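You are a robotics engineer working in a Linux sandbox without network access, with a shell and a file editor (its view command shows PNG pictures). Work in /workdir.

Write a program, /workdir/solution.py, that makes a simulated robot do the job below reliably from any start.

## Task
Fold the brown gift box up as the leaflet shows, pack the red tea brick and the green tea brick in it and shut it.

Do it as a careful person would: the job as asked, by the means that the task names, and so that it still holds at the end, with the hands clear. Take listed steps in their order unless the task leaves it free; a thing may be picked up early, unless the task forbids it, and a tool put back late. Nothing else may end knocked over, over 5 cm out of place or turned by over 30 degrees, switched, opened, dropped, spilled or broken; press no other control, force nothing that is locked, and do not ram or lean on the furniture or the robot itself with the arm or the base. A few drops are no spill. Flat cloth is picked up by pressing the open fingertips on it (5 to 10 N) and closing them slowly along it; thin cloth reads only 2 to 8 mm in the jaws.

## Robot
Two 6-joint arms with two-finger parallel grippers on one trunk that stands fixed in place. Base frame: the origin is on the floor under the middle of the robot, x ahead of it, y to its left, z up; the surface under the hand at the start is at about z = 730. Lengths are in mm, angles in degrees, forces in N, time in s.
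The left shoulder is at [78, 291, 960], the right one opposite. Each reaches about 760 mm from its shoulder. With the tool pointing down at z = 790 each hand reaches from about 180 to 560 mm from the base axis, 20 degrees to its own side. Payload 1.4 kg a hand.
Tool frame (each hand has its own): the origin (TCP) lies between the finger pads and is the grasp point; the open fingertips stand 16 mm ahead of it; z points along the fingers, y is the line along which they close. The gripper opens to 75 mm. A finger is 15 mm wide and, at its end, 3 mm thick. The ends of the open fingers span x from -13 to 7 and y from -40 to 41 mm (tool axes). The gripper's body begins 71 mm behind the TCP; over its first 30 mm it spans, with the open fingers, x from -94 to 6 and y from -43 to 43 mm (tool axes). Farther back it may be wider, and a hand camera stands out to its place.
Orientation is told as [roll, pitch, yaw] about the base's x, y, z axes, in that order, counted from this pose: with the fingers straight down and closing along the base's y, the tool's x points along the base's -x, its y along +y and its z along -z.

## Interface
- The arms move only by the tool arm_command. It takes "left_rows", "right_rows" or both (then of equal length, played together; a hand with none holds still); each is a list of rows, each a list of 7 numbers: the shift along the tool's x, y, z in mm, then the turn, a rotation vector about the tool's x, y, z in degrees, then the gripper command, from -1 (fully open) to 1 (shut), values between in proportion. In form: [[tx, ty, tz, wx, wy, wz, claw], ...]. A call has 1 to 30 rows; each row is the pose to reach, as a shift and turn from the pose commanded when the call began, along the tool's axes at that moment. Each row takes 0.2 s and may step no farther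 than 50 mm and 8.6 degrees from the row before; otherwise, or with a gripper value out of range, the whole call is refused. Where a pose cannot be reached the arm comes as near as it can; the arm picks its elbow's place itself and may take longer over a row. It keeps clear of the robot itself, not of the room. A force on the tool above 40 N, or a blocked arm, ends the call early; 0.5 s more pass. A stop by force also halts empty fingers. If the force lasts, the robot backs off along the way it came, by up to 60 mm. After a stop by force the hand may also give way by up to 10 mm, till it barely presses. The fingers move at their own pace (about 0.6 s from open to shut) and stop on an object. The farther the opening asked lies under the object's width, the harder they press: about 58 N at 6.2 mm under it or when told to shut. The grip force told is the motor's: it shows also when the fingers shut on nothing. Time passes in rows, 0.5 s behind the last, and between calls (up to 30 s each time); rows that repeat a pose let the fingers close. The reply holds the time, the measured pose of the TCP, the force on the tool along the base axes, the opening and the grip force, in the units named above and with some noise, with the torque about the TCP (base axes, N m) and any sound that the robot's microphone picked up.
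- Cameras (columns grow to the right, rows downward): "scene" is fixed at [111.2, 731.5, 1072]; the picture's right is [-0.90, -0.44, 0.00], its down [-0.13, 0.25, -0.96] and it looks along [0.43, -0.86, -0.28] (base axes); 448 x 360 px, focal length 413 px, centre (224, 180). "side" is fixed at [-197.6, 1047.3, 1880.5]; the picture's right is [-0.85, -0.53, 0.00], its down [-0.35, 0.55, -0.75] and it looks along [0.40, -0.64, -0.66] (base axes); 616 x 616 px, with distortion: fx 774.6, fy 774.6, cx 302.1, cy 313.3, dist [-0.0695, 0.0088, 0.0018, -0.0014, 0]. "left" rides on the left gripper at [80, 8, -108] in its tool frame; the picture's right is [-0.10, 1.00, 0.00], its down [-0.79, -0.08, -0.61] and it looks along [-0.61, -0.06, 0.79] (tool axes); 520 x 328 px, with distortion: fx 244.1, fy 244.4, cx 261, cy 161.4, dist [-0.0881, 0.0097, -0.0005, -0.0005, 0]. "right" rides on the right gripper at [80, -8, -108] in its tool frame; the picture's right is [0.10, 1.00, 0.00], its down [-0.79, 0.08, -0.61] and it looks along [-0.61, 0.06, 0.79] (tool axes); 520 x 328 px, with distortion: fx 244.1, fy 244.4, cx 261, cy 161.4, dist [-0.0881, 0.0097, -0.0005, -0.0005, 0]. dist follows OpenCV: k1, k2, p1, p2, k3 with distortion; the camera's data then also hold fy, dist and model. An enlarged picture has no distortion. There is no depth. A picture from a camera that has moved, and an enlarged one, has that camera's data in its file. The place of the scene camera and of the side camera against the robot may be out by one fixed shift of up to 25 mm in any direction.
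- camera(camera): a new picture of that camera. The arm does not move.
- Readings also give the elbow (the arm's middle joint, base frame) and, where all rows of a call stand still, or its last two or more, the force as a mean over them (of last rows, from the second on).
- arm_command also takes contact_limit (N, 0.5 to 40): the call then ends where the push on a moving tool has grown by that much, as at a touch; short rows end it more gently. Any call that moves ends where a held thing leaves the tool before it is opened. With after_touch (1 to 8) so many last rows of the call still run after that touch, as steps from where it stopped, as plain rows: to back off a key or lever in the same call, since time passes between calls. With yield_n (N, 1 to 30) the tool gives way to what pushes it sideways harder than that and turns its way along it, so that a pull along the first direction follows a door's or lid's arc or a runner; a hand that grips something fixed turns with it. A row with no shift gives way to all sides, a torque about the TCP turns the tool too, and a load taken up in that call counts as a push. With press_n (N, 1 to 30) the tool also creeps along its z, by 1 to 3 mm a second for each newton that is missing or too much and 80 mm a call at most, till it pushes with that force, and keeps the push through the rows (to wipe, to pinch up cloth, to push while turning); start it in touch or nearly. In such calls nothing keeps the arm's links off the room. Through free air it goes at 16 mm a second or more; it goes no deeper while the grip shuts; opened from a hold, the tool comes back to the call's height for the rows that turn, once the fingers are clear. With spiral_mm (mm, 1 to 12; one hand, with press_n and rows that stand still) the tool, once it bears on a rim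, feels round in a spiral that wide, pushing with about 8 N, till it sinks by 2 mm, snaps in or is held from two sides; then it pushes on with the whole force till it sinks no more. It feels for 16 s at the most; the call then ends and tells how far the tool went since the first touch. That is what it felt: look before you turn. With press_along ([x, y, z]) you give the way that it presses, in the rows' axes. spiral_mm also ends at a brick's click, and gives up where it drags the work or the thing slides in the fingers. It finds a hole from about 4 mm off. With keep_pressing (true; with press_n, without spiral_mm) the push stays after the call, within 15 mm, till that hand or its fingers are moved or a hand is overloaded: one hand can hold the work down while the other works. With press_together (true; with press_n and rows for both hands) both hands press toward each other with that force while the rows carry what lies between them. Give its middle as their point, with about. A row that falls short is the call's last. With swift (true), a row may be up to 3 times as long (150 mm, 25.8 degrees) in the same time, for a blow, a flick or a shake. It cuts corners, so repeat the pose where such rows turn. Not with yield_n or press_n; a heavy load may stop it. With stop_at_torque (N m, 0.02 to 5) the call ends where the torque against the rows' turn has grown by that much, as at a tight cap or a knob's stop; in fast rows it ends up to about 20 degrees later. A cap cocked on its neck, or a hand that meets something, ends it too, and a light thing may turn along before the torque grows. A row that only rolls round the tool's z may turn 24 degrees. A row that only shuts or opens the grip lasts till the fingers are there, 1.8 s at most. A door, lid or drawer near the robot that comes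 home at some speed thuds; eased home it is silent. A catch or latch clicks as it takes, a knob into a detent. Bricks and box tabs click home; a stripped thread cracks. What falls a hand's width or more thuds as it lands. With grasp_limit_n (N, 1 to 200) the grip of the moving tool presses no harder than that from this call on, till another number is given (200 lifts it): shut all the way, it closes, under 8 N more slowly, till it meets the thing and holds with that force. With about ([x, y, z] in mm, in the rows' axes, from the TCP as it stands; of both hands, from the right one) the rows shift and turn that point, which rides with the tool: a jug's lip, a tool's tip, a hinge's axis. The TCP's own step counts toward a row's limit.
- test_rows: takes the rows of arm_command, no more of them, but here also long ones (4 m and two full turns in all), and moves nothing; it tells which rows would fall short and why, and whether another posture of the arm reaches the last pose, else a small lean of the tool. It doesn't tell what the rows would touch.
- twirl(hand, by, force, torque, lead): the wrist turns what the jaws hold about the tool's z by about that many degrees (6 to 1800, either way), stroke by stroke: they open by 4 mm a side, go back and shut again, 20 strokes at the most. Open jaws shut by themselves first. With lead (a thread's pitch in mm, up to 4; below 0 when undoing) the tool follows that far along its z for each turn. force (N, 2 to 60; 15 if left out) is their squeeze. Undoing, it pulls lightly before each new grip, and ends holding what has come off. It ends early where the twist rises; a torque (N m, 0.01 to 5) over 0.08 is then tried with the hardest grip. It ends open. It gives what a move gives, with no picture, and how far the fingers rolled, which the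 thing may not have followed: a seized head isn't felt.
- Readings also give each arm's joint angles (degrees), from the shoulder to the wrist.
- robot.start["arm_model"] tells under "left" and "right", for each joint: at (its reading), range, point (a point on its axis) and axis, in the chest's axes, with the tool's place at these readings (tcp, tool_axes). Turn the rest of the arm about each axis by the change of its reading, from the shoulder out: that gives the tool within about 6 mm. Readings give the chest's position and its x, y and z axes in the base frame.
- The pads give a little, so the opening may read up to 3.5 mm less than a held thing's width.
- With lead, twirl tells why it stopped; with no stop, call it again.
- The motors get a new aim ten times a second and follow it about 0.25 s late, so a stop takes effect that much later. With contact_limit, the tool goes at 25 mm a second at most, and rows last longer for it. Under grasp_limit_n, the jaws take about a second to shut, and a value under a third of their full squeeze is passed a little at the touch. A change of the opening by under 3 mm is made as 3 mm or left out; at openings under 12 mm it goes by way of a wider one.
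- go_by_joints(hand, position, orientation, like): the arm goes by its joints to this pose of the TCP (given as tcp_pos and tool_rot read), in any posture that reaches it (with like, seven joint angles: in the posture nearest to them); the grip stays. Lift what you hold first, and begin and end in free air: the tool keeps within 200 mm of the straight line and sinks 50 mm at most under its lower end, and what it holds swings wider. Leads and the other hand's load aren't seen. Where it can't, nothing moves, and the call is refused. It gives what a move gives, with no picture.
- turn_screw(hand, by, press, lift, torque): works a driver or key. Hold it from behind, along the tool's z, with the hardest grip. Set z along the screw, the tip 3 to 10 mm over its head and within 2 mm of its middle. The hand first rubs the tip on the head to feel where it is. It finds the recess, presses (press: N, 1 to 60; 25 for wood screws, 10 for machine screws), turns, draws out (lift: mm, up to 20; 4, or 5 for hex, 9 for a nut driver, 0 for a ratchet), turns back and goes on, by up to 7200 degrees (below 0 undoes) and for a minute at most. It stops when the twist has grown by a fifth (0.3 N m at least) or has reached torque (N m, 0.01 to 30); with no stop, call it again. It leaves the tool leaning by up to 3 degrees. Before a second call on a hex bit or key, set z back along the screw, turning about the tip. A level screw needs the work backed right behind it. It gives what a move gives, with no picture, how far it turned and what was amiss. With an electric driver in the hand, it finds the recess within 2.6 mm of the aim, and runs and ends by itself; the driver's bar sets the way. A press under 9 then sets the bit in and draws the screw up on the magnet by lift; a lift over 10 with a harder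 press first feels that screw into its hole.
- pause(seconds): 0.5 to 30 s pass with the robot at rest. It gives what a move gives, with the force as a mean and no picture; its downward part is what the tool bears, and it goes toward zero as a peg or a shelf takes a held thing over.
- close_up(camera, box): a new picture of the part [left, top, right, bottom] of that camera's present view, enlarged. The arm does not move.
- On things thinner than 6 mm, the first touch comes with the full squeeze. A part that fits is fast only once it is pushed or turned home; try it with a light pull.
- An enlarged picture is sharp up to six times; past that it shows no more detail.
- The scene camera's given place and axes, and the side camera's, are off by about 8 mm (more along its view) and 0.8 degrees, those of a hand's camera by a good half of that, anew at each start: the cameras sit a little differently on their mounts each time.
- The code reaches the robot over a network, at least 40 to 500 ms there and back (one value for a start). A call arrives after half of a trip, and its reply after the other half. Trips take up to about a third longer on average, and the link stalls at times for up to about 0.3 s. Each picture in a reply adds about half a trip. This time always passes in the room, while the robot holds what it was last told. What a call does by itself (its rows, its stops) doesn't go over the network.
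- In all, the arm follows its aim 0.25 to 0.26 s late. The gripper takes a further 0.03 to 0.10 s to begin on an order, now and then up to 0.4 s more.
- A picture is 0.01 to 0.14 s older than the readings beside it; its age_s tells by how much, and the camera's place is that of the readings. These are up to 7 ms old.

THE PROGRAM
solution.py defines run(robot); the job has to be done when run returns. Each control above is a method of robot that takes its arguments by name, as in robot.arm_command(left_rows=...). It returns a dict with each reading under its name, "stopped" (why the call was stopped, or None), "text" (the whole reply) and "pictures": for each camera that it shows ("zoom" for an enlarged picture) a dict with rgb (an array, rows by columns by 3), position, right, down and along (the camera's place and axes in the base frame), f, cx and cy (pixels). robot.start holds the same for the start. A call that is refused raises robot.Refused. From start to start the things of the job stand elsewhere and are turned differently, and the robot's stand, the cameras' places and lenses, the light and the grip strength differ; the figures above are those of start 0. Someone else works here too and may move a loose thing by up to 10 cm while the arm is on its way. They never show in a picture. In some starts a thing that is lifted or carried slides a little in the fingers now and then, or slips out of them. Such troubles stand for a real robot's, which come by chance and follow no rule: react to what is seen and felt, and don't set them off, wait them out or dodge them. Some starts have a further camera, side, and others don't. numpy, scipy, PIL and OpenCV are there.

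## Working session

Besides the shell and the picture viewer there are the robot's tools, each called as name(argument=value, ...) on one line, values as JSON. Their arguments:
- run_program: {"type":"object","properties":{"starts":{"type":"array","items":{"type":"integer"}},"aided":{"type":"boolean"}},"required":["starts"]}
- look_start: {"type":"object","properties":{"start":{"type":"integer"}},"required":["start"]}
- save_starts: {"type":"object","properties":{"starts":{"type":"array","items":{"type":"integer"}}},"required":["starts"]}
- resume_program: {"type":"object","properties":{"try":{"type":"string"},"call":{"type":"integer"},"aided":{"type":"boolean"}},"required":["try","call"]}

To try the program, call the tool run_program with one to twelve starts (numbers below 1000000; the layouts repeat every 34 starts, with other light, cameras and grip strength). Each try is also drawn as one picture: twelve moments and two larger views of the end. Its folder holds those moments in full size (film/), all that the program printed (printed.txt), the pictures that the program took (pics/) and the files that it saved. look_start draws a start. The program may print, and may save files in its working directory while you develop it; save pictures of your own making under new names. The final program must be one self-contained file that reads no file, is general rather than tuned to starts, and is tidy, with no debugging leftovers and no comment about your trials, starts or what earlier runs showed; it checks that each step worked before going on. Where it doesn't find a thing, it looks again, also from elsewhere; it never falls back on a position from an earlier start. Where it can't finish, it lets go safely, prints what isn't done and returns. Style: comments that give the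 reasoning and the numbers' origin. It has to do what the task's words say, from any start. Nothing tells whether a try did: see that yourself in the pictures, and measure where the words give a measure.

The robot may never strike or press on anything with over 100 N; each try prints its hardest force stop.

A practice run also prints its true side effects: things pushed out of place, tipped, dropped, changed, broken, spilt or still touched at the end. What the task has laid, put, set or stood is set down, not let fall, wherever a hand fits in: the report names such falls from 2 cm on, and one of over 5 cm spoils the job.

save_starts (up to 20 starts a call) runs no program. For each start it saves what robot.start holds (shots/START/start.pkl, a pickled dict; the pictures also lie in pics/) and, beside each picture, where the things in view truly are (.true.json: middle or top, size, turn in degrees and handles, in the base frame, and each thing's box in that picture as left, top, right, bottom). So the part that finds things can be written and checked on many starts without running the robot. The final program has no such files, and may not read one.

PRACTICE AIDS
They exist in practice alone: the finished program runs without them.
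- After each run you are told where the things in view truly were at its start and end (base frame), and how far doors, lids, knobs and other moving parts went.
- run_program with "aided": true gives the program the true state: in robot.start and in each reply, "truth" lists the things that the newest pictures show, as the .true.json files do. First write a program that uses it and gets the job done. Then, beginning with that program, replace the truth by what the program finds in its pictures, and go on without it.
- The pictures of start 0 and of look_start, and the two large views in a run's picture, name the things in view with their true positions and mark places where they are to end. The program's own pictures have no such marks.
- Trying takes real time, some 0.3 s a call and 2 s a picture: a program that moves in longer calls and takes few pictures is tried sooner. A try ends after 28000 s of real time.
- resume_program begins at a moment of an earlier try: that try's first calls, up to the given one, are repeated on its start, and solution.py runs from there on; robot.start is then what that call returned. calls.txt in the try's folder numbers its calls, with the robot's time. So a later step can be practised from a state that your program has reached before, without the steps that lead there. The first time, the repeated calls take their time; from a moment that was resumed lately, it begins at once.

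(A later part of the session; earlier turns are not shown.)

```bash
cd /workdir; cat src/d_rig.py src/e_plan.py
```

```text
# ---------------------------------------------------------------- moving and looking
PLATFORM = (vec(-200, -400, 865), vec(165, 400, 925))  # the slab that carries the arms
REST = {hand: tool_at((290, 430 * SIGN[hand], 880), rot(Z, 15 * SIGN[hand]) @ DOWN) for hand in HANDS}
OPEN = 75.0


class Stuck(Exception):
    """The job cannot go on."""


def room_gap(balls, far):
    """Least gap of each posture to the robot's platform and to the leaflet, which leans back from x = far."""
    platform = np.linalg.norm(np.maximum(np.maximum(PLATFORM[0] - balls, balls - PLATFORM[1]), 0), axis=-1)
    leaflet = (far - balls[..., 0]) * cos(20) + (balls[..., 2] - TABLE) * sin(20)
    return (np.minimum(platform, leaflet) - RADII).min(-1)


class Rig:
    """The robot, moved by true poses: the tracker's error estimates are taken out of each command."""

    def __init__(self, robot):
        self.robot, self.reply, self.world = robot, robot.start, Tracker()
        self.command = {hand: self.read(hand) for hand in HANDS}
        self.opening = {hand: self.width(hand) for hand in HANDS}
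        self.wanted, self.looked_from = dict(self.command), dict(self.command)
        self.mount = {hand: np.eye(4) for hand in HANDS}
        self.tint, self.near, self.far, self.heard, self.done = {}, 200.0, 620.0, '', []

    def read(self, hand):
        turn = Rotation.from_euler('xyz', self.reply[hand + '_tool_rot'], degrees=True).as_matrix()
        return pose(turn @ DOWN, self.reply[hand + '_tcp_pos'])

    def true(self, hand, M=None):
        M = self.read(hand) if M is None else M
        R, d = self.world.error(hand)
        return pose(R @ M[:3, :3], M[:3, 3] + d)

    def told(self, hand, M):
        R, d = self.world.error(hand)
        return pose(R.T @ M[:3, :3], M[:3, 3] - d)

    def aim(self, hand):
        return self.true(hand, self.command[hand])

    def width(self, hand):
        return self.reply[hand + '_gripper_width']

    def force(self, hand):
        return vec(*self.reply.get(hand + '_mean force', self.reply[hand + '_ft_force']))

    def balls(self, hand):
        return arm_balls(hand, self.true(hand), self.width(hand))[1]

    def play(self, hand, path, loose=False, **options):
        """Plays a list of (pose to command, opening). Returns False if the arm was stopped.

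        With `loose` the hand holds nothing, so it goes on where the robot thinks that it has lost something.
        """
        other = OTHER[hand]
        while path:
            part = {hand: path[:30]}
            if self.wanted[other] is not self.command[other]:  # a stop has taken the other hand's press away
                part[other] = [(between(self.command[other], self.wanted[other], min(1, (i + 1) / 4)),
                                self.opening[other]) for i in range(max(4, len(part[hand])))]
                part[hand] += part[hand][-1:] * (4 - len(part[hand]))
            rows = {arm + '_rows': [self._row(arm, *step) for step in steps] for arm, steps in part.items()}
            self.note(self.robot.arm_command(**rows, **options))
            why = str(self.reply['stopped'] or '') + self.reply['text']
            if self.reply['stopped'] or 'out of reach' in why:
                row = re.search(r'stopped in row (\d+)', why)
                done = min(int(row.group(1)) if row else 1, len(path))
                self.command = {arm: self.read(arm) for arm in HANDS}
                self.wanted[hand], self.opening[hand] = self.command[hand], path[done - 1][1]
                if not (loose and 'left the tool' in why):
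                    return False
                ahead = path[min(done, len(path) - 1)]
                path = [(between(self.command[hand], ahead[0], 0.5), ahead[1]), ahead] + path[done + 1:]
            else:
                self.command[hand], self.opening[hand] = part[hand][-1]
                self.command[other], self.wanted[hand] = self.wanted[other], self.command[hand]
                path = path[30:]
        return True

    def _row(self, hand, M, opening):
        M = inv(self.command[hand]) @ M
        claw = float(np.clip(1 - 2 * opening / OPEN, -1, 1))
        return [*M[:3, 3].tolist(), *np.degrees(rotvec(M[:3, :3])).tolist(), claw]

    def note(self, reply):
        self.reply = reply
        self.heard += ' '.join(line for line in reply['text'].lower().split('\n') if 'sound' in line or 'click' in line)

    def wait(self, seconds):
        self.note(self.robot.pause(seconds=seconds))

    def go(self, hand, *way, step=25, turn=6, hold=1, **options):
        """Straight moves through true poses, each alone or paired with a jaw opening; step and turn per row."""
        here, opening, path = self.command[hand], self.opening[hand], []
        for goal in way:
            goal, opening = goal if isinstance(goal, tuple) else (goal, opening)
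            goal = self.told(hand, goal)
            count = max(np.linalg.norm(goal[:3, 3] - here[:3, 3]) / step,
                        np.degrees(np.linalg.norm(rotvec(here[:3, :3].T @ goal[:3, :3]))) / turn, 1)
            path += [(between(here, goal, t), opening) for t in np.linspace(0, 1, int(np.ceil(count)) + 1)[1:]]
            here = goal
        return self.play(hand, path + path[-1:] * hold, **options)

    def grip(self, hand, opening, limit=200, rows=4):
        return self.go(hand, (self.aim(hand), opening), hold=rows, grasp_limit_n=limit)

    def settle(self, hand, M, offset=(0, 0, 0)):
        """Friction leaves the arm short of its aim. Makes that up and returns the offset that it took."""
        offset = vec(*offset)
        for _ in range(2):
            short = M[:3, 3] - self.true(hand)[:3, 3]
            if np.linalg.norm(short) < 0.8:
                break
            offset = np.clip(offset + 0.8 * short, -12, 12)
            self.go(hand, shifted(M, offset), step=4)
        return offset

    def _route(self, hand, goal, clear):
        """A way by the joints, with the shoulder lifting the arm over what stands on the table."""
        start, end = solve_arm(hand, self.command[hand])[0], solve_arm(hand, goal)[0]
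        t = np.linspace(0, 1, 61)
        onward, arch = np.clip((t - 0.1) / 0.8, 0, 1), np.clip(np.minimum(t, 1 - t) / 0.2, 0, 1)
        other, best = self.balls(OTHER[hand]), None
        for lift in range(0, 36, 5):
            joints = start + np.outer(onward, end - start) - np.outer(arch, vec(0, lift, 0, 0, 0, 0))
            poses = np.array([forward(hand, q)[0] for q in joints])
            balls = arm_balls(hand, poses, OPEN)[1]
            height = (balls[..., 2] - RADII).min(-1) - TABLE
            floor = np.minimum(clear, np.interp(t, (0, 0.2, 0.8, 1), (height[0] - 2, clear, clear, height[-1] - 2)))
            gaps = np.minimum(room_gap(balls, self.far), gap_between(balls, other))
            margin = min((height - floor).min(), (gaps - min(15, gaps[0] - 2, gaps[-1] - 2)).min())
            if best is None or margin > best[0]:
                best = margin, poses
            if margin >= 0:
                break
        return best

    def travel(self, hand, M, opening=None, clear=60):
        """Takes the hand through free air to M, `clear` mm above the table on the way."""
        opening = self.opening[hand] if opening is None else opening
        goal = self.told(hand, M)
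        margin, poses = self._route(hand, goal, clear)
        log('  route', hand, round(margin)) if margin < 0 else 0
        path, last = [], self.command[hand]
        for this, ahead in zip(poses, poses[1:]):
            turn = np.degrees(np.linalg.norm(rotvec(last[:3, :3].T @ ahead[:3, :3])))
            if turn > 8.3 or np.linalg.norm(ahead[:3, 3] - last[:3, 3]) > 40:
                path.append(this)
                last = this
        way = [(self.true(hand, this), opening) for this in path] + [(M, opening)]
        return self.go(hand, *way, step=45, turn=8.4, hold=2)

    def rest(self, hand):
        if np.linalg.norm(self.command[hand][:3, 3] - REST[hand][:3, 3]) > 40:
            self.travel(hand, REST[hand], OPEN)

    def picture(self, viewer):
        picture = Picture(self.robot.camera(camera=viewer)['pictures'][viewer], viewer)
        if viewer in HANDS:
            tool, before = self.read(viewer), self.looked_from[viewer]
            picture.place, picture.pivot = picture.place @ self.mount[viewer], tool[:3, 3]
            picture.hide_fingers(tool, self.width(viewer))
            # The hand's error changes with its posture, by some mm and a degree or two at most.
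            mm = np.linalg.norm(tool[:3, 3] - before[:3, 3])
            deg = np.degrees(np.linalg.norm(rotvec(before[:3, :3].T @ tool[:3, :3])))
            self.world.loosen(Tracker.VIEWER[viewer], min(0.5 + mm / 80 + deg / 25, 4), min(0.2 + deg / 60, 1.5))
            self.looked_from[viewer] = tool
        for hand in HANDS:
            if hand != viewer:
                picture.hide_balls(self.world.camera(picture), self.balls(hand))
        if viewer not in self.tint:
            self.tint[viewer] = picture.table_tint()
        picture.sort_colours(self.tint[viewer])
        return picture

    def calibrate(self, hand):
        """Finds how the hand's camera sits on its mount, from the fingertips that it sees. Returns a score."""
        picture = Picture(self.robot.close_up(camera=hand, box=[150, 70, 370, 209])['pictures']['zoom'], hand)
        tool, score = fit_fingertips(picture, self.read(hand), self.width(hand))
        return inv(picture.place) @ self.read(hand) @ inv(tool), score

    def look(self, viewer, **unsure):
        """Brings the tracker up to date from one picture. `unsure` creases are tried over a range first."""
        picture, world = self.picture(viewer), self.world
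        before = world.x.copy(), world.P.copy()
        met = world.fit(picture)
        for name, (low, high) in unsure.items():
            choices = np.arange(low, high + 1, 4.0)
            costs = world.scan(picture, name, choices) + abs(choices - world.angle(name)) / 4
            if abs(choices[costs.argmin()] - world.angle(name)) > 8:
                world.x, world.P = before[0].copy(), before[1].copy()
                world.expect(name, choices[costs.argmin()], 5)
                before = world.x.copy(), world.P.copy()
                met = world.fit(picture)
        return met


# ---------------------------------------------------------------- choosing how to stand
GOOD, ENOUGH = 7, 4  # margins for choosing a new place for the box, and for leaving it where it lies


class Stance:
    """One way to do a piece of work: its settings, and the tool poses (box frame) that it passes."""

    def __init__(self, poses, width, cost=0.0, **settings):
        self.poses, self.width, self.cost = np.array(poses), width, cost
        self.__dict__.update(settings)


def margins(hand, stance, boxes, far):
    """For each box pose, how far the stance keeps from joint limits (degrees) and from the room (mm)."""
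    slack, balls = arm_balls(hand, boxes[:, None] @ stance.poses, stance.width)
    return np.minimum(np.minimum(slack, room_gap(balls, far) / 2).min(1), 15) - stance.cost, balls


def choose(work, box, far):
    """The best (margin, hand, stance, stance of the holding hand) for the box where it lies."""
    def ranked(stances, hand):
        found = [(*margins(hand, stance, box[None], far), stance) for stance in stances]
        return sorted(((m[0], hand, stance, balls[0]) for m, balls, stance in found), key=lambda f: -f[0])

    workers = sorted(sum((ranked(work.stances, hand) for hand in work.hands), []), key=lambda f: -f[0])
    if not work.holds:
        return (*workers[0][:3], None)
    holders, best = {hand: ranked(work.holds, hand) for hand in HANDS}, (-999, *workers[0][1:3], work.holds[0])
    for margin, hand, stance, balls in workers:
        for held, _, hold, hold_balls in holders[OTHER[hand]]:
            if min(margin, held) <= max(best[0], -5):
                break
            both = min(margin, held, gap_between(balls, hold_balls).min() / 2 - stance.cost - hold.cost)
            if both > best[0]:
                best = both, hand, stance, hold
    return best


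def stations(rig):
    """Box poses on a grid at which the box, as folded now, keeps within the room that the blank had."""
    boxes = np.array([planar(x, y, turn, TABLE) for x in np.arange(rig.near + 50, 580, 20)
                      for y in range(-200, 201, 40) for turn in range(0, 360, 15)])
    P = box_corners(rig.world.angles()) @ np.swapaxes(boxes[:, :3, :3], 1, 2) + boxes[:, None, :3, 3]
    return boxes[(P[..., 0].max(1) < rig.far - 12) & (P[..., 0].min(1) > rig.near - 70) & (abs(P[..., 1]).max(1) < 345)]


def on_table(work, boxes, near):
    return ((work.needs_table @ np.swapaxes(boxes[..., :3, :3], -1, -2))[..., 0].min(-1) + boxes[..., 0, 3]) > near - 18


def promise(work, boxes, rig):
    """Like choose's margin for many box poses at once, but without the gap between the two arms."""
    def best(hand, stances, among):
        found = np.full(len(boxes), -99.0)
        for stance in stances:
            slack = solve_arm(hand, boxes[among, None] @ stance.poses)[1].min(1)
            better = np.flatnonzero(among)[np.minimum(slack, 15) - stance.cost > np.maximum(found[among], 0)]
            found[better] = np.maximum(found[better], margins(hand, stance, boxes[better], rig.far)[0])
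        return found

    each = {hand: best(hand, work.stances, on_table(work, boxes, rig.near)) for hand in work.hands}
    if work.holds:
        each = {hand: np.minimum(found, best(OTHER[hand], work.holds[::2], found > 0)) for hand, found in each.items()}
    return np.max(list(each.values()), 0)


def best_station(rig, steps):
    """The place for the box at which the arms can do most of the next steps, each a list of works."""
    boxes, here = stations(rig), rig.world.box()
    turn = abs(wrap(np.degrees(np.arctan2(boxes[:, 1, 0], boxes[:, 0, 0])) - heading(here)))
    score = -turn / 60 - np.linalg.norm(boxes[:, :2, 3] - here[:2, 3], axis=1) / 200
    going = np.ones(len(boxes), bool)
    for index, step in enumerate(steps):
        found = np.full((len(step), len(boxes)), -99.0)
        found[:, going] = [promise(work, boxes[going], rig) for work in step]
        if index == 0:
            score += np.minimum(found.max(0), GOOD + 4) * 4
        score += np.where(found > GOOD, np.minimum(found, GOOD + 5), 0).sum(0)
        going &= (found > GOOD).all(0)
    best = None
    for index in np.argsort(-score)[:25]:
        margin = max(choose(work, boxes[index], rig.far)[0] for work in steps[0] if on_table(work, boxes[index], rig.near)
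                     or len(steps[0]) == 1 or work is steps[0][0])
        if best is None or margin > best[0]:
            best = margin, boxes[index]
        if margin > GOOD:
            break
    return best[1]


def way_to(rig, goal):
    """Box poses from where it lies to goal, turning about its middle and keeping off the leaflet."""
    here, corners = rig.world.box(), box_corners(rig.world.angles())
    middle = pose(p=(corners.min(0) + corners.max(0)) / 2 * (1, 1, 0))
    way = [between(here @ middle, goal @ middle, t) @ inv(middle) for t in np.linspace(0, 1, 21)]
    limit = max(rig.far - 12, carry(here, corners)[:, 0].max())
    return np.array([shifted(box, -X * max(0, carry(box, corners)[:, 0].max() - limit)) for box in way])
```

```bash
cd /workdir; cat src/f_work.py
```

```text
# ---------------------------------------------------------------- the pieces of work
class Crease:
    """Tool poses about a crease. Its frame has y inward and z up; a positive roll leans the hand inward."""

    def __init__(self, frame, flip, lean):
        self.frame, self.flip, self.lean = frame, flip, lean

    def tool(self, y, z, roll, inner=0.0):
        """The pose (box frame) with the point `inner` mm inward of the fingertips' middle at (y, z)."""
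        axes = rot(X, -roll) @ rot(Y, self.lean) @ rot(Z, 90 - 90 * self.flip) @ DOWN
        return self.frame @ tool_at((0, y, z), axes, self.flip * inner)

    def where(self, tool, inner=0.0):
        """(y, z) of that point for a tool pose in the box frame."""
        return carry(inv(self.frame) @ tool, (0, self.flip * inner, TIP))[1:]


def on_panel(angle, reach, off=0.0):
    """(y, z) of a point `reach` out from the crease and `off` to the inside of the panel's middle plane."""
    return vec(-reach * cos(angle) + off * sin(angle), CARD / 2 + reach * sin(angle) + off * cos(angle))


def clear_of_walls(M, front):
    """Whether the shut fingers at M (box frame) keep off the sides, and off the front wall if that stands."""
    P = carry(M, np.concatenate([np.linspace(tip, root, 30) for tip, root in (
        ((6.5, y, TIP), (6.5, 5 * y, -40)) for y in (3, -3))] + [np.linspace((-6, 0, TIP), (-80, 0, -60), 40)]))
    P = P[P[:, 2] < 50]
    return not ((abs(P[:, 1]) > 72) & (abs(P[:, 0]) < 125)).any() and not (front and (P[:, 0] < -50).any())


def holding_stances(point, away, front=False):
    """Ways to stand shut fingertips on the base at `point`, upright or leaning toward `away` (degrees)."""
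    tilts = [(0, 0)] + [(lean, away + turn) for lean in (15, 28) for turn in (-50, 0, 50)]
    poses = [(lean, tool_at((*point, CARD), rot(rot(Z, way) @ Y, lean) @ rot(Z, yaw) @ DOWN))
             for lean, way in tilts for yaw in range(0, 360, 45)]
    return [Stance([M, shifted(M, 50 * Z)], 0, lean / 10) for lean, M in poses if clear_of_walls(M, front)]


class Work:
    """A piece of work for one hand. If it has `holds`, the other hand presses the base down meanwhile."""
    hands, holds = HANDS, ()
    needs_table = np.zeros((1, 3))  # box points that must lie over the table

    def start(self, rig, hand, stance, hold):
        self.rig, self.world, self.hand, self.stance, self.hold = rig, rig.world, hand, stance, hold

    def placed(self, M, push=(0, 0, 0)):
        """A box-frame pose in the base frame, commanded past it so far that the tips push so (box frame, N)."""
        box = self.world.box()
        return loaded(self.hand, box @ M, box[:3, :3] @ push)

    def tool(self):
        return inv(self.world.box()) @ self.rig.true(self.hand)

    def go(self, *way, **options):
        return self.rig.go(self.hand, *way, **options)

    def hold_down(self, press):
        rig, hand = self.rig, OTHER[self.hand]
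        down, above = self.hold.poses
        rig.travel(hand, self.world.box() @ above, 0)
        rig.look(hand)
        down = self.world.box() @ down
        rig.go(hand, shifted(down, 8 * Z), step=12, hold=0)
        rig.go(hand, loaded(hand, down, -0.7 * press * Z), step=3, hold=2)
        for _ in range(3):
            missing = press - rig.force(hand)[2]
            if missing < 4:
                break
            rig.go(hand, shifted(rig.aim(hand), -min(missing / 2.5, 5) * Z), step=3, hold=2)
        st('hold')

    def let_up(self):
        hand = OTHER[self.hand]
        self.rig.go(hand, self.world.box() @ self.hold.poses[1], step=12)


class Panel(Work):
    """Stands up a panel that lies flat on the table, with one hand: pinch, bite, and squeeze past upright."""
    BITE = 55
    inside, roll = 7, 34  # of the pinch

    def __init__(self, name, frames, length, overfold):
        self.name, self.length, self.overfold = name, length, overfold
        self.needs_table = np.array([carry(frame, (0, -length - 15, 0)) for frame in frames])
        creases = [Crease(frame, flip, lean) for frame in frames for flip in (1, -1) for lean in (0, -8, 8, -15, 15)]
        self.stances = [Stance(self.passes(c), 45, abs(c.lean) / 3, crease=c) for c in creases]

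    def passes(self, crease):
        return [crease.tool(5, 0, self.roll, 22), crease.tool(-self.length, 5, self.BITE - 90),
                crease.tool(-self.length - 10, 45, self.BITE - 90), crease.tool(14, 22, 34), crease.tool(0, 70, 0)]

    def land(self, inside, roll, width, **look):
        """Sets the inner fingertip down `inside` the crease. Returns the height that it reads there."""
        crease = self.stance.crease
        self.rig.look(self.hand, **look)
        hover = self.placed(crease.tool(inside, 14, roll, width / 2))
        self.go(hover, step=10)
        offset = self.rig.settle(self.hand, hover) * (1, 1, 0)
        self.go(shifted(self.placed(crease.tool(inside, -2, roll, width / 2)), offset), step=4)
        log('land', f1(offset), f1(crease.where(self.tool(), width / 2)), f0(self.rig.force(self.hand)))
        return crease.where(self.tool(), width / 2)[1]

    def pinch(self):
        """Clamps the panel between its crease and its cut edge and rolls the hand about the crease.

        Both fingertips must bear at first: the inner on the card, the outer on the table, 2.8 mm lower.
        Returns whether the panel stayed between them.
        """
        rig, crease, length, inside, press, level = self.rig, self.stance.crease, self.length, self.inside, 27, -2
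        span = inside + length

        def at(roll, width, force, above=0, y=inside):
            return self.placed(crease.tool(y, floor + above, roll, width / 2), -force * Z)

        rig.travel(self.hand, self.placed(crease.tool(inside, 45, level, span / 2 + 3)), span + 6)
        floor = self.land(inside + 2, level, span + 6)
        self.go(at(level, span + 6, 0.6 * press, y=inside + 2), (at(level, span, press), span), step=2.5)
        clamped = at(level, span, press)
        self.go((clamped, 0), clamped, clamped, at(12, span - 1, press), turn=2.4, hold=0, grasp_limit_n=13)
        width = rig.width(self.hand)
        held = width > length - 9
        st('rolled', f1(crease.where(self.tool(), rig.width(self.hand) / 2)))
        if held:
            self.go(*[at(roll, width, press) for roll in np.linspace(18, self.roll, 4)], turn=2.1, hold=8)
            held = rig.width(self.hand) > length - 9
            st('pinch top', f1(crease.where(self.tool(), rig.width(self.hand) / 2)))
            self.go((at(self.roll, span + 6, press / 2), span + 6), hold=2, grasp_limit_n=200)
        self.go((at(10, span + 12, 0, 6), span + 12), at(0, span + 12, 0, 35), grasp_limit_n=200)
        self.world.expect(self.name, 20 if held else 5, 4)
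        self.world.loosen(Tracker.BOX, 2, 0.5)
        st('pinched', held)
        return held

    def lower_pad(self, point, width, roll=BITE - 90):
        return self.placed(self.stance.crease.tool(*point, roll, -width / 2))

    def feel_table(self, width):
        """Touches the table outside the raised edge with the lower finger. Returns the height that it reads."""
        y = -self.length - 12
        self.go(self.lower_pad((y, 10), width), step=10, hold=0)
        self.go(self.lower_pad((y, -3), width), step=3)
        tip = self.stance.crease.where(self.tool(), -width / 2)
        st('table', f1(tip))
        return vec(0, tip[1] - 1.5)  # the finger's back touches 1.5 mm under its pad's end

    def bite(self, to=124):
        """Slips the lower pad under the raised edge, shuts, and swings the panel up about its crease."""
        rig, crease, length, width = self.rig, self.stance.crease, self.length, 22
        along, across = on_panel(self.BITE, 1) - on_panel(self.BITE, 0), on_panel(self.BITE, 0, 1) - on_panel(0, 0)
        rig.travel(self.hand, self.lower_pad((-length - 12, 30), width), width, clear=25)
        rig.look(self.hand)
        edge, lift = on_panel(self.world.angle(self.name), length), self.feel_table(width)
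        depth = min(16, (edge[1] - 4.4) / along[1])
        before, under = edge + 5 * along - width / 2 * across + lift, edge - 1.2 * across - depth * along + lift
        before[1] = max(before[1], under[1] + 1)
        self.go(self.lower_pad(before + (-2, 5), width), self.lower_pad(before, width), step=5)
        offset = rig.settle(self.hand, self.lower_pad(before, width))
        self.go(shifted(self.lower_pad(under + (1.5, 0), width), offset), step=3, hold=2)
        st('under', f1(under), f1(crease.where(self.tool(), -width / 2)), f1(offset))
        rig.grip(self.hand, 0, 45, rows=3)
        st('bit')

        def swung(angle):
            return self.placed(crease.tool(*(on_panel(angle, length - depth) + lift), angle - 90))

        self.go(swung(self.BITE), *map(swung, np.linspace(self.BITE, to, 10)), step=4, turn=4, hold=12)
        st('swung')
        flat = rig.width(self.hand) < 2.4  # wider, the pads had only the edge between them, at a slant
        self.go(*map(swung, np.linspace(to, 75, 5)), turn=6, hold=0)
        self.go((swung(75), 30), hold=2, grasp_limit_n=200)
        self.go(self.placed(crease.tool(*on_panel(75, length + 25), -15)))
        self.world.expect(self.name, (0.54 if flat else 0.42) * to, 8)
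        self.world.loosen(Tracker.BOX, 5, 2)
        st('bitten')
        return flat

    def squeeze(self, overfold):
        """With the inner fingertip standing on the card, the outer one folds the panel far past upright."""
        rig, crease, length, press = self.rig, self.stance.crease, self.length, 27
        rig.travel(self.hand, self.placed(crease.tool(length + 10, length + 14, 3, OPEN / 2)), OPEN, clear=45)
        rig.look(self.hand)
        first = self.world.angle(self.name)
        inside = min(OPEN - 6 - length * cos(min(first, 90)), length + 20)  # the outer finger just clears the edge
        self.go(self.placed(crease.tool(inside, length + 8, 3, OPEN / 2)), hold=0)
        floor = self.land(inside, 3, OPEN)

        def at(angle, force=press):
            y, z = on_panel(angle, length - 9, -2) - (inside, 4)  # a leaning finger stands on its back corner
            roll = min(np.degrees(np.arctan2(z, -y)), np.interp(angle, (75, 120), (3, 28)))
            width = (inside * sin(angle) + 2.6 * cos(angle) + 2) / sin(angle - roll)
            push = crease.frame[:3, :3] @ vec(0, force / 9, -force)  # the inward part spares the inner tip's friction
            return self.placed(crease.tool(inside, floor, roll, width / 2), push), width

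        self.go(self.placed(crease.tool(inside, floor, 3, OPEN / 2), -0.85 * press * Z), step=3)
        self.go(*map(at, np.linspace(70, overfold, 16)), step=3, turn=2.5, hold=2)
        st('over', f'in{inside:.0f} w{at(overfold)[1]:.0f}', f1(crease.where(self.tool(), rig.width(self.hand) / 2) - (0, floor)))
        rig.wait(10)
        st('held')
        self.go(*[at(angle, 12) for angle in (130, 115, 100, 85)], (at(70, 3)[0], OPEN), step=5, turn=5, hold=0, loose=True)
        self.go(self.placed(crease.tool(inside, length + 20, 3, OPEN / 2)), step=15)
        self.world.expect(self.name, 0.58 * overfold, 6)
        self.world.loosen(Tracker.BOX, 3, 1)
        rig.look(self.hand)
        st('squeezed')

    def do(self):
        self.pinch()
        for _ in range(3):
            if self.bite():
                break
        for _ in range(3):
            self.squeeze(self.overfold)
            if self.world.angle(self.name) > 86:
                break


def side_work(side):
    s = SIGN[side]
    return Panel(side + ' side', [planar(x, 81.5 * s, 90 + 90 * s) for x in (0, -40, 40)], 39.4, 151)


def wing_work(side):
    s = SIGN[side]
    return Panel(side + ' lid wing', [planar(178, 77 * s, 90 + 90 * s)], 31.3, 165)


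def flap_work():
    return Panel('lid flap', [planar(228.3, 0, 90)], 30.7, 165)


class Ear(Work):
    """Grips an ear by its faces and twists it round its crease. A push would only bend the side inward."""
    FAR = 140

    def __init__(self, side, end):
        s, e = SIGN[side], 1 if end == 'back' else -1
        self.name, self.side = f'{side} {end} ear', side + ' side'
        self.corner, self.out, self.inward = vec(63.2 * e, 81.5 * s, 0), e * X, -s * Y
        self.holds = holding_stances((190, -40 * s), -25 * s) + holding_stances((0, -33 * s), -90 * s, end == 'back')
        passes = (0, 60), (0, 17), (50, 17), (100, 17), (self.FAR, 17), (90, 60)
        self.stances = [Stance([self.at(angle, fin, lean, z) for angle, z in passes], 20, abs(lean) / 4 + (fin < 0),
                               grasp=(fin, lean)) for fin, lean in ((1, 0), (1, -10), (1, 10), (-1, -5), (-1, -14))]

    def at(self, angle, fin, lean, z):
        """The tool pose on the ear at `angle`; fin is 1 if the fingers' fin points away from the crease."""
        way = cos(angle) * self.out + sin(angle) * self.inward
        axes = np.c_[-fin * way, np.cross(Z, fin * way), -Z] @ rot(Y, lean)
        return tool_at(self.corner + (30 if fin > 0 else 39) * way + z * Z, axes)

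    def do(self):
        rig, world = self.rig, self.world

        def at(angle, z=17):
            return self.placed(self.at(angle, *self.stance.grasp, z))

        self.hold_down(26)
        first = world.angle(self.name) / 2
        rig.travel(self.hand, at(first, 60), 54)
        rig.look(self.hand)
        self.go(at(first), step=12)
        rig.grip(self.hand, 0, 50)
        st('ear start')
        self.go(*map(at, np.linspace(first, self.FAR, 22)), turn=8, hold=3)
        st('ear far', f1(self.tool()[:3, 3] - (inv(world.box()) @ at(self.FAR))[:3, 3]))
        snap(self.hand)
        rig.wait(5)
        self.go(*map(at, np.linspace(self.FAR, 80, 9)), turn=8.2, hold=0)
        self.go((at(80), 24), hold=2, grasp_limit_n=200)
        self.go(at(80, 60), step=15)
        world.expect(self.name, 80, 6)
        world.loosen(Tracker.BOX, 3, 1.5)
        self.let_up()
        st('ear done')


FRONT = planar(-66.6, 0, -90)


class FrontEdge(Panel):
    """Pinches the inner wall's edge off the table, so that a finger gets under it."""
    inside, roll = 2, 36  # the inner fingertip stands on the narrow wall top

    def __init__(self):
        super().__init__('inner wall', [planar(-112.3, 0, -90)], 37.4, 0)
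        for stance in self.stances:  # the finger's fin must pass between the ears
            stance.crease.frame = stance.crease.frame @ planar(-15 * stance.crease.flip, 0, 0)

    def passes(self, crease):
        return [crease.tool(5, 0, self.roll, 22), crease.tool(5, 0, 0, 22), crease.tool(0, 70, 0)]

    def do(self):
        self.pinch()


class FrontUp(Panel):
    """Ploughs under the raised edge with the lower finger and swings the front wall up."""

    def __init__(self):
        super().__init__('front wall', [FRONT], 83.1, 0)
        self.holds = holding_stances((35, 25), 0) + holding_stances((35, -25), 0)

    def passes(self, crease):
        return [crease.tool(y, z, self.BITE - 90, -18) for y, z in ((-95, 3), (-95, 30), (-45, 45), (0, 62))]

    def do(self):
        rig, world, width = self.rig, self.world, 36
        self.hold_down(22)
        rig.travel(self.hand, self.lower_pad((-95, 30), width), width, clear=25)
        rig.look(self.hand)
        lift = self.feel_table(width)

        def under(angle, reach):
            return self.lower_pad(on_panel(angle, reach) + lift, width)

        self.go(under(0.5, 92), under(0.5, 74), under(8, 68), step=4, hold=0)
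        st('ploughed')
        self.go(*[under(angle, 64) for angle in np.linspace(16, 92, 10)], step=6, hold=10)
        st('raised')
        self.go(under(70, 64), under(45, 64), under(35, 100), under(52, 120), step=12)
        for name, angle in (('front wall', 48), ('wall top', 3), ('inner wall', 9)):
            world.expect(name, angle, 6)
        rig.look(self.hand)
        self.let_up()
        st('front up')


class FrontRoll(Work):
    """Rolls the inner wall over the ears with the inner finger, and squeezes its tabs into their slots."""
    name = 'tabs'

    def __init__(self):
        creases = [Crease(FRONT, flip, lean) for flip in (1, -1) for lean in (0, -10, 10, -20, 20)]
        self.stances = [Stance([c.tool(-65, 62, -25, 20)] + [self.at(c, turn)[0] for turn in (90, 135, 180)], 35,
                               abs(c.lean) / 4, crease=c) for c in creases]
        self.holds = holding_stances((40, 30), 0) + holding_stances((40, -30), 0)

    @staticmethod
    def at(crease, turn):
        """Pose and opening with the inner wall turned so far from straight up, the front wall upright."""
        top = min(turn, 85)
        y, z = (vec(0, 40.4) + 6.7 * vec(sin(top), cos(top)) + 27 * vec(sin(turn), cos(turn))
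                + CARD / 2 * vec(-cos(turn), sin(turn)))
        # Leaning outward brings the outer finger down early, before the front wall can spring away.
        roll = np.interp(turn, (100, 165), (-25, 0))
        width = 44 if turn < 80 else (y + CARD / 2 + np.interp(turn, (90, 130), (4, 0))) / cos(roll)
        return crease.tool(y, z, roll, width / 2), width

    def do(self):
        rig, world, crease = self.rig, self.world, self.stance.crease

        def at(turn):
            M, width = self.at(crease, turn)
            force = np.interp(turn, (0, 45, 90), (3, 2, 0)), 0, -np.interp(turn, (0, 90, 180), (0, 8, 4))
            return self.placed(M, force), width

        self.hold_down(22)
        rig.travel(self.hand, self.placed(crease.tool(-72, 95, -25, 22)), 44)
        rig.look(self.hand)
        self.go(*[self.placed(crease.tool(*tip, -25, 22)) for tip in ((-72, 42), (-45, 50), (-20, 66), (-8, 71))],
                step=8, hold=0)
        st('pushed')
        for first in (10, 45, 80, 115, 150):
            self.go(*map(at, np.linspace(first, first + 30, 6)), step=4, turn=3, hold=0, loose=True)
            st(f'turn{first + 30}', f1(crease.where(self.tool(), rig.width(self.hand) / 2)), f1(crease.where(self.tool(), -rig.width(self.hand) / 2)))
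            snap(self.hand)
        rig.grip(self.hand, 0)
        st('squeezed')
        self.go(shifted(rig.aim(self.hand), -5 * Z), step=2, hold=3)
        st('dragged')
        snap(self.hand)
        self.go((self.placed(crease.tool(3, 14, 0)), 60), hold=3, loose=True)
        st('opened')
        self.go(self.placed(crease.tool(3, 80, 0)), step=12, loose=True)
        for name in ('front wall', 'wall top', 'inner wall'):
            world.expect(name, 90, 3)
        rig.look(self.hand)
        self.let_up()
        st('rolled')


class Handle(Work):
    """Slides the box over the table by one of its standing sides."""

    def __init__(self, sides):
        self.stances = []
        for side, x, flip, lean in itertools.product(sides, (0, -25, 25), (1, -1), (0, -15, 15)):
            crease = Crease(planar(x, 81.5 * SIGN[side], 90 + 90 * SIGN[side]), flip, lean)
            self.stances.append(Stance([crease.tool(-1, 16, -3), crease.tool(-3, 70, -3)], 30, abs(lean) / 5,
                                       crease=crease))

    def plan(self, way, far):
        """The hand and stance that take the box farthest along the way, and that part of the way."""
        def rated(hand, stance):
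            margin = np.minimum.accumulate(margins(hand, stance, way, far)[0])
            count = (margin > ENOUGH).sum()
            return count, margin[max(count - 1, 0)], hand, stance

        count, _, hand, stance = max(itertools.starmap(rated, itertools.product(HANDS, self.stances)), key=lambda r: r[:2])
        return hand, stance, way[:count]

    def do(self, way):
        rig, world = self.rig, self.world
        grasp, above = self.stance.poses
        rig.travel(self.hand, self.placed(above), 36)
        rig.look(self.hand)
        self.go(self.placed(grasp), step=12)
        rig.grip(self.hand, 0, 45)
        st('handle')
        held = inv(world.box()) @ rig.true(self.hand)
        self.go(*[box @ grasp for box in way], step=14, turn=4, hold=2)
        st('slid')
        box = rig.true(self.hand) @ inv(held)
        world.x[Tracker.BOX] = *box[:2, 3], heading(box)
        world.loosen(Tracker.BOX, 5, 2)
        rig.grip(self.hand, 30, rows=2)
        self.go(self.placed(above), step=15)
        rig.look(self.hand)
        st('moved')
```

```bash
cd /workdir; cat src/g_pack.py src/h_job.py dev/dbg.py dev/x3.py dev/mk.sh dev/show.sh dev/off.py dev/reach.py dev/mont.py
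```

```text
# ---------------------------------------------------------------- the bricks
BRICK_HAND = {'red': 'left', 'green': 'right'}
GRASPS = [Stance([tool_at((0, 0, z), rot(Y, lean) @ rot(Z, yaw) @ DOWN) for z in (7, 70)], OPEN, abs(lean) / 4)
          for yaw in (0, 180) for lean in (0, -12, 12, -24, 24)]


def see_brick(rig, pictures, colour, floor=TABLE):
    """The brick's pose from the picture that shows it best, or None. The leaflet's drawings lie beyond `far`."""
    fits = [fit_brick(picture, rig.world.camera(picture), hull, floor)
            for picture in pictures for hull in picture.bricks[colour]]
    fits = [(M, misfit) for M, misfit in fits if misfit < 4 and 120 < M[0, 3] < rig.far]
    log('  brick', colour, [(f0(M[:2, 3]), round(heading(M)), round(misfit, 1)) for M, misfit in fits])
    return min(fits, key=lambda fit: fit[1])[0] if fits else None


def brick_grasp(rig, hand, brick, goals):
    """(margin, grasp, goal) with which the hand reaches both the brick and one of the goals."""
    return max(((margins(hand, grasp, np.array([brick, goal]), rig.far)[0].min()
                 - abs(wrap(heading(goal) - heading(brick))) / 90, grasp, goal)
                for grasp in GRASPS for goal in goals), key=lambda found: found[0])


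def take_brick(rig, hand, colour, goals):
    """Grips the brick across its width. Returns the grasp (brick frame) and the goal that suits it."""
    for _ in range(4):
        brick = rig.bricks[colour]
        _, grasp, goal = brick_grasp(rig, hand, brick, goals)
        rig.travel(hand, brick @ grasp.poses[1], OPEN)
        seen = see_brick(rig, [rig.picture(hand)], colour)
        if seen is None:
            raise Stuck(f'the {colour} brick is not in sight')
        if abs(wrap(heading(seen) - heading(brick))) > 90:
            seen = seen @ planar(0, 0, 180)
        rig.bricks[colour] = seen
        if np.linalg.norm(seen[:2, 3] - brick[:2, 3]) > 25 or abs(wrap(heading(seen) - heading(brick))) > 15:
            continue
        rig.go(hand, seen @ shifted(grasp.poses[0], 28 * Z), seen @ grasp.poses[0], step=12)
        rig.grip(hand, 0, 35)
        st('brick gripped')
        if abs(rig.width(hand) - BRICK[1]) < 6:
            return inv(seen) @ rig.true(hand), goal
        rig.go(hand, (rig.aim(hand), OPEN), hold=2, grasp_limit_n=200)
        rig.go(hand, seen @ grasp.poses[1])
    raise Stuck(f'the {colour} brick cannot be gripped')


def park(rig, colour):
    """Sets a brick aside, so that the box can be turned and the hands can lean beside it."""
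    hand = BRICK_HAND[colour]
    spot = (np.clip(400, rig.near + 60, rig.far - 60), 440 * SIGN[hand])
    held, goal = take_brick(rig, hand, colour, [planar(*spot, turn + 20 * SIGN[hand], TABLE) for turn in (0, 180)])
    rig.go(hand, *[shifted(M @ held, 14 * Z) for M in (rig.bricks[colour], goal)], step=20, turn=7, hold=0)
    rig.go(hand, shifted(goal @ held, -2 * Z), step=4, hold=2)
    st('parked')
    rig.go(hand, (rig.aim(hand), OPEN), hold=2, grasp_limit_n=200)
    rig.go(hand, shifted(goal @ held, 70 * Z))
    rig.bricks[colour] = goal


def survey(rig):
    """Finds the blank, and calibrates the hand cameras on the way."""
    world = rig.world
    for hand in HANDS:
        rig.travel(hand, tool_at((290, 190 * SIGN[hand], 980), rot(Z, -15 * SIGN[hand]) @ DOWN), OPEN)
    for hand in HANDS:
        rig.mount[hand], score = rig.calibrate(hand)
        log('cal', hand, '%.2f' % score, f1(rig.mount[hand][:3, 3]))
    pictures = [rig.picture(viewer) for viewer in ('scene', *HANDS)]
    world.x[:2] = 420, 0
    log('survey', world.find(pictures, range(0, 360, 8)))
    corners = carry(world.box(), box_corners({}))
    rig.near, rig.far = corners[:, 0].min(), corners[:, 0].max() + 10
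    rig.bricks = {colour: see_brick(rig, pictures, colour) for colour in BRICK_HAND}
    st('found', rig.near, rig.far)


def move_box(rig, goal):
    handle = Handle([side for side in HANDS if side + ' side' in rig.done])
    for _ in range(3):
        whole = way_to(rig, goal)
        hand, stance, way = handle.plan(whole, rig.far)
        log('move', hand, len(way), f0(goal[:2, 3]), round(heading(goal)))
        rig.rest(OTHER[hand])
        handle.start(rig, hand, stance, None)
        handle.do(way)
        if len(way) == len(whole):
            return


def work_through(rig, steps):
    """Does the steps in their order; within a step, whichever work the arms reach best comes first."""
    while True:
        steps = [left for left in ([work for work in step if work.name not in rig.done] for step in steps) if left]
        if not steps:
            return
        box = rig.world.box()
        (margin, hand, stance, hold), work = max(
            ((choose(work, box, rig.far), work) for work in steps[0]),
            key=lambda found: found[0][0] - 99 * (not on_table(found[1], box, rig.near)))
        if rig.done and (margin < ENOUGH or not on_table(work, box, rig.near)):
            move_box(rig, best_station(rig, steps))
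            mark('moved')
            continue
        log('WORK', work.name, hand, round(margin))
        for arm in HANDS:
            rig.rest(arm)
        work.start(rig, hand, stance, hold)
        work.do()
        rig.done.append(work.name)
        mark(work.name)


def folding_steps():
    return [[side_work(side) for side in HANDS], [Ear(side, 'front') for side in HANDS],
            [FrontEdge()], [FrontUp()], [FrontRoll()], [Ear(side, 'back') for side in HANDS],
            [wing_work(side) for side in HANDS] + [flap_work()]]


# ---- development harness
import pickle, copy, sys, os
LOG = open('log.txt', 'a')
def log(*a):
    print(*a, file=LOG); LOG.flush()
f1 = lambda v: '[' + ' '.join('%.1f' % x for x in v) + ']'
f0 = lambda v: '[' + ' '.join('%.0f' % x for x in v) + ']'
ab = lambda k: ''.join(w[0] for w in k.split()).upper() if k != 'lid' else 'LID'
class Dev:
    truth = {}; calls = 0; rig = None; saved = []; shown = {}
class Proxy:
    def __init__(s, robot):
        s._r = robot; s.start = robot.start; s.Refused = robot.Refused; s.note(robot.start)
    def note(s, r):
        for t in r.get('truth', []): Dev.truth[t['name'].replace('brown gift box', 'box').replace('box ', '')] = t
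        if 'left_tcp_pos' in r:
            extra = [l[:160] for l in r['text'].split('\n') if l and not l.startswith(('time', 'left_', 'right_', 'chest', 'left joints', 'right joints')) and 'as much as was asked' not in l and 'stops so far' not in l]
            if extra and Dev.calls: log('  #', Dev.calls, extra)
        return r
    def __getattr__(s, name):
        def call(**k):
            r = getattr(s._r, name)(**k); Dev.calls += 1
            return s.note(r)
        return call
def st(tag, *more):
    rig = Dev.rig; w = rig.world; tr = Dev.truth; s = ''
    for h in HANDS:
        if rig.read(h)[2, 3] < 830 and abs(rig.read(h)[1, 3]) < 410 or rig.width(h) < 70:
            s += f" {h[0]}:F{f0(w.box()[:3, :3].T @ rig.force(h))} w{rig.width(h)} g{rig.reply[h + '_grasp_force']:.0f}"
    if 'box' in tr:
        b = tr['box']; now = {k: t['now'] for k, t in tr.items() if 'now' in t}
        s += f" B{f0(b['centre'][:2])}{wrap(b['yaw'] + 90):.0f}{' tilt%d' % b['tilt'] if b['tilt'] else ''}"
        s += ''.join(f" {ab(k)}={a:.0f}" for k, a in now.items() if abs(a - Dev.shown.get(k, 0)) > 0.7); Dev.shown.update({k: a for k, a in now.items() if abs(a - Dev.shown.get(k, 0)) > 0.7})
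    log(f"{tag} c{Dev.calls} t{rig.reply['time']:.0f}" + s, *more)
def snap(v):
    if SNAP: Dev.rig.robot.camera(camera=v)
SNAP = True; CHEAT = True
_look = Rig.look
def look(self, viewer, *a, **k):
    w = self.world; tr = Dev.truth
    if CHEAT:
        for n in HINGES:
            if n in tr and abs(w.angle(n) - tr[n]['now']) > 3: w.expect(n, tr[n]['now'], 2)
        b = tr['box']; true = vec(*b['centre'][:2], w.x[2] + wrap(b['yaw'] + 90 - w.x[2]))
        if np.abs(true - w.x[:3]).max() > 14: log('  CHEAT box', f0(w.x[:3])); w.x[:3] = true; w.loosen(Tracker.BOX, 5, 2)
    met = _look(self, viewer, *a, **k)
    off = ''.join(f" {ab(n)}={w.angle(n):.0f}" + (f"/{tr[n]['now']:.0f}" if n in tr else '') for n in HINGES if n in k or (n in tr and abs(w.angle(n) - tr[n]['now']) > 4))
    log(f"  look {viewer} c{Dev.calls} met{met:.2f} box{f1(w.x[:3])} err{f1(w.x[Tracker.VIEWER[viewer]])}{off}")
    return met
Rig.look = look
_picture = Rig.picture
def picture(self, viewer):
    p = _picture(self, viewer); os.makedirs('seen', exist_ok=True)
    pickle.dump(dict(x=self.world.x, P=self.world.P, tint=self.tint[viewer], place=p.place, pivot=p.pivot, hidden=np.packbits(p.hidden), viewer=viewer, truth=Dev.truth), open(f'seen_{Dev.calls:04d}.pkl', 'wb'))
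    return p
Rig.picture = picture
def mark(name, **more):
    """a moment that a later try can resume from"""
    rig = Dev.rig
    Dev.saved.append(dict(name=name, calls=Dev.calls, time=rig.reply['time'], truth=dict(Dev.truth), x=rig.world.x.copy(), P=rig.world.P.copy(), more=more,
                          rig=copy.deepcopy({k: v for k, v in rig.__dict__.items() if k not in ('robot', 'world')})))
    pickle.dump(Dev.saved, open('marks.pkl', 'wb')); log(f'== mark {name} call {Dev.calls}')
def begin(robot):
    """the rig, fresh or as it was at the mark of an earlier try that this try resumes; and that mark's name"""
    import glob
    rig = Dev.rig = Rig.__new__(Rig)
    t = robot.start.get('time', 0)
    if t:
        for f in sorted(glob.glob('/workdir/runs/*/marks.pkl'), reverse=True):
            marks = pickle.load(open(f, 'rb'))
            hit = [i for i, m in enumerate(marks) if abs(m['time'] - t) < 0.06 and np.allclose(m['rig']['reply']['left_tcp_pos'] + m['rig']['reply']['right_tcp_pos'], robot.start['left_tcp_pos'] + robot.start['right_tcp_pos'], atol=1.5)]
            if hit:
                m = marks[hit[-1]]; Dev.saved = marks[:hit[-1] + 1]; Dev.truth.update(m['truth']); rig.__init__(Proxy(robot)); Dev.calls = m['calls']
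                rig.__dict__.update(copy.deepcopy(m['rig'])); rig.world.x, rig.world.P = m['x'].copy(), m['P'].copy(); rig.wanted = dict(rig.command); Dev.shown.clear()
                log('resumed', f, m['name']); return rig, m['name']
        raise RuntimeError('no mark at %s' % t)
    rig.__init__(Proxy(robot))
    return rig, None
def run(robot):
    rig, at = begin(robot)
    if not at:
        survey(rig); mark('survey')
        for colour in BRICK_HAND: park(rig, colour)
        mark('parked')
    work_through(rig, folding_steps()[:5])
cd /workdir; cat src/[a-h]_*.py dev/dbg.py "${@/#/dev/}" > solution.py; python3 -m py_compile solution.py
#!/bin/bash
# last run's log, without the good looks. usage: show.sh [NNN] [from-pattern]
cd /workdir; n=$(ls runs | sort -V | tail -1 | cut -d_ -f1); r=${1:-$n}; [ "$r" = - ] && r=$n
for d in runs/${r}_*; do echo "--- $d"; sed -n "/${2:-.}/,\$p" $d/log.txt | grep -v -e '^  look.*met0\.[789]' -e '^== mark' -e '^cal' -e '^land' -e '^  brick' -e '^brick' -e '^parked' -e '^table' -e '^under' -e '^bit ' -e '^survey' -e '^found' -e '^hold ' -e '^handle' -e '^slid' | sed -e 's/ w0.0 g[0-9]*//' -e 's/ t[0-9]* / /' -e 's/-0\([] ]\)/0\1/g' -e "s/the commanded.*//; s/(the readings.*//" | cut -c1-140 | head -${3:-110}; grep -A12 Traceback $d/printed.txt | tail -6; done
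import pickle,json,glob,sys,time
exec(''.join(open(f'/workdir/src/{n}.py').read() for n in ('a_geom','b_arm','c_see')))
np.set_printoptions(precision=1,suppress=True,linewidth=200)
def read(r,h): return pose(Rotation.from_euler('xyz',r[h+'_tool_rot'],degrees=True).as_matrix()@DOWN,r[h+'_tcp_pos'])
def overlay(t,p,scale=1.5):
    im=np.clip(p.rgb[...,::-1].astype('f4')*1.5,0,255).astype('u1'); im[p.unseen]=im[p.unseen]//2+np.array([60,0,0],'u1'); im=cv2.resize(im,None,fx=scale,fy=scale,interpolation=cv2.INTER_CUBIC)
    for u in p.outline()[0]: cv2.circle(im,tuple(((u+.5)*scale-.5).round().astype(int)),0,(0,255,255))
    for u in t._edges(p)[0]: cv2.circle(im,tuple(((u+.5)*scale-.5).round().astype(int)),1,(0,0,255),-1)
    return im
def sheet(ims,cols,f='/tmp/m.png'):
    H=max(i.shape[0] for i in ims); W=max(i.shape[1] for i in ims); ims=[cv2.copyMakeBorder(i,0,H-i.shape[0],0,W-i.shape[1],0) for i in ims]
    while len(ims)%cols: ims.append(ims[0]*0)
    cv2.imwrite(f,np.vstack([np.hstack(ims[i:i+cols]) for i in range(0,len(ims),cols)]))
def truth_of(n):
    out={}
    for f in glob.glob(f'/workdir/shots/{n}/pics/*.true.json'):
        for t in json.load(open(f))['things']: out[t['name'].replace('brown gift box','box').replace('box ','')]=t
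    return out
import pickle,sys,time,glob
exec(''.join(open(f).read() for f in sorted(glob.glob('/workdir/src/[a-h]_*.py'))))
np.set_printoptions(precision=1,suppress=True,linewidth=200)
LAY=pickle.load(open('/workdir/dev/layouts.pkl','rb'))
def table(work,y=0,far=670,xs=range(300,521,40),hs=range(-180,180,30)):
    print(getattr(work,'name',''),'y',y,len(work.stances),len(work.holds)); print('    ',' '.join('%5d'%h for h in hs))
    for x in xs:
        print(x,' ',' '.join('%4.0f%s'%(lambda c:(max(c[0],-99),c[1][0]))(choose(work,planar(x,y,h,TABLE),far)) for h in hs))
import sys
from PIL import Image, ImageDraw
def mont(files,out,cols=3,W=600):
    ims=[Image.open(f).convert('RGB') for f in files]
    ims=[i.resize((W,int(W*i.size[1]/i.size[0])),Image.LANCZOS) for i in ims]
    rows=[ims[i:i+cols] for i in range(0,len(ims),cols)]
    H=sum(max(i.size[1] for i in r) for r in rows)
    M=Image.new('RGB',(W*min(cols,len(ims)),H)); y=0;k=0
    for r in rows:
        for j,i in enumerate(r):
            M.paste(i,(j*W,y)); ImageDraw.Draw(M).text((j*W+3,y+3),files[k].split('/')[-1],fill=(255,255,0)); k+=1
        y+=max(i.size[1] for i in r)
    M.save(out)
if __name__=='__main__':
    mont(sys.argv[3:],'/tmp/m.png',int(sys.argv[1]),int(sys.argv[2]))
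```

```bash
cd /workdir; ls pics runs/029_start0 | head -40; ls runs/029_start0/pics | tail -12; bash dev/show.sh 029 'WORK inner' 60 | head -70
```

```text
pics:

runs/029_start0:
calls.txt
film
film.png
log.txt
marks.pkl
pics
printed.txt
seen
seen_0005.pkl
seen_0006.pkl
seen_0007.pkl
seen_0009.pkl
seen_0017.pkl
seen_0027.pkl
seen_0038.pkl
seen_0052.pkl
seen_0054.pkl
seen_0064.pkl
seen_0066.pkl
seen_0068.pkl
seen_0077.pkl
seen_0079.pkl
seen_0085.pkl
seen_0088.pkl
seen_0099.pkl
seen_0113.pkl
seen_0115.pkl
seen_0126.pkl
seen_0128.pkl
seen_0130.pkl
seen_0140.pkl
seen_0142.pkl
seen_0144.pkl
seen_0153.pkl
seen_0156.pkl
seen_0161.pkl
seen_0173.pkl
283_left.json
283_left.png
285_left.json
285_left.png
288_left.json
288_left.png
291_left.json
291_left.png
294_left.json
294_left.png
297_left.json
297_left.png
--- runs/029_start0
WORK inner wall left 15
rolled c207 l:F[-1 1 27] w39.9 g16 B[426 96]-88 FW=0 WT=5 IW=10 [4.5 2.1]
pinch top c208 l:F[4 2 26] w37.9 g14 B[426 96]-88 IW=37 [4.7 3.0]
pinched c210 l:F[0 1 -1] w51.4 g0 B[425 98]-88 WT=0 IW=15 True
WORK front wall left 15
  CHEAT box [424 84 -89]
ploughed c221 l:F[-4 2 -1] w36.1 g1 r:F[2 2 19] B[425 98]-88 IW=16
raised c222 l:F[-2 1 1] w36.1 g0 r:F[2 1 19] B[424 98]-88 RFE=88 RS=84 FW=79 WT=6 IW=22 LFE=88 LS=84
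front up c225 l:F[0 1 0] w36.0 g0 r:F[0 0 -1] B[424 98]-88 RFE=82 FW=41 WT=1 IW=17 LFE=82
WORK tabs left 14
pushed c235 l:F[-1 0 -3] w43.9 g0 r:F[4 1 20] B[424 99]-88 RFE=87 RS=83 FW=75 WT=2 IW=18 LFE=87 LS=83
turn40 c236 l:F[-4 0 3] w43.8 g0 r:F[3 -1 20] B[424 99]-88 RFE=96 FW=91 WT=11 IW=29 LFE=96 [15.1 65.0] [-25.0 47.5]
turn75 c238 l:F[-4 -1 6] w43.9 g0 r:F[5 1 20] B[424 99]-88 RFE=106 FW=92 WT=50 IW=36 LFE=105 [27.0 49.2] [-12.9 31.1]
turn110 c240 l:F[-13 2 27] w37.6 g0 r:F[4 1 20] B[424 99]-88 WT=54 IW=44 [28.4 41.8] [-6.4 27.5]
  # 242 ['stopped in row 6 (left hand): the held thing left the tool; 
turn145 c243 l:F[1 1 3] w23.8 g1 r:F[6 0 24] B[424 99]-88 RFE=89 RS=85 FW=88 WT=56 IW=97 LFE=89 LS=85 [24.1 19.9] [0.6 16.3]
  # 245 ['stopped in row 6 (left hand): the held thing left the tool; 
turn180 c246 l:F[0 -1 6] w9.3 g5 r:F[5 0 25] B[424 99]-88 RFE=90 RS=87 FW=91 WT=60 IW=119 LFE=90 LS=87 [9.6 15.1] [0.3 15.0]
squeezed c248 l:F[0 -2 6] w8.2 g56 r:F[6 0 25] B[424 99]-88
dragged c249 l:F[1 0 15] w8.2 g56 r:F[6 1 25] B[424 99]-88
opened c251 l:F[1 1 0] w60.1 g0 r:F[6 1 25] B[424 99]-88 RFE=85 FW=53 WT=34 IW=70 LFE=84
rolled c254 l:F[1 0 -1] w60.1 g0 r:F[-1 2 -1] B[424 98]-88
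--- runs/029_start5
```

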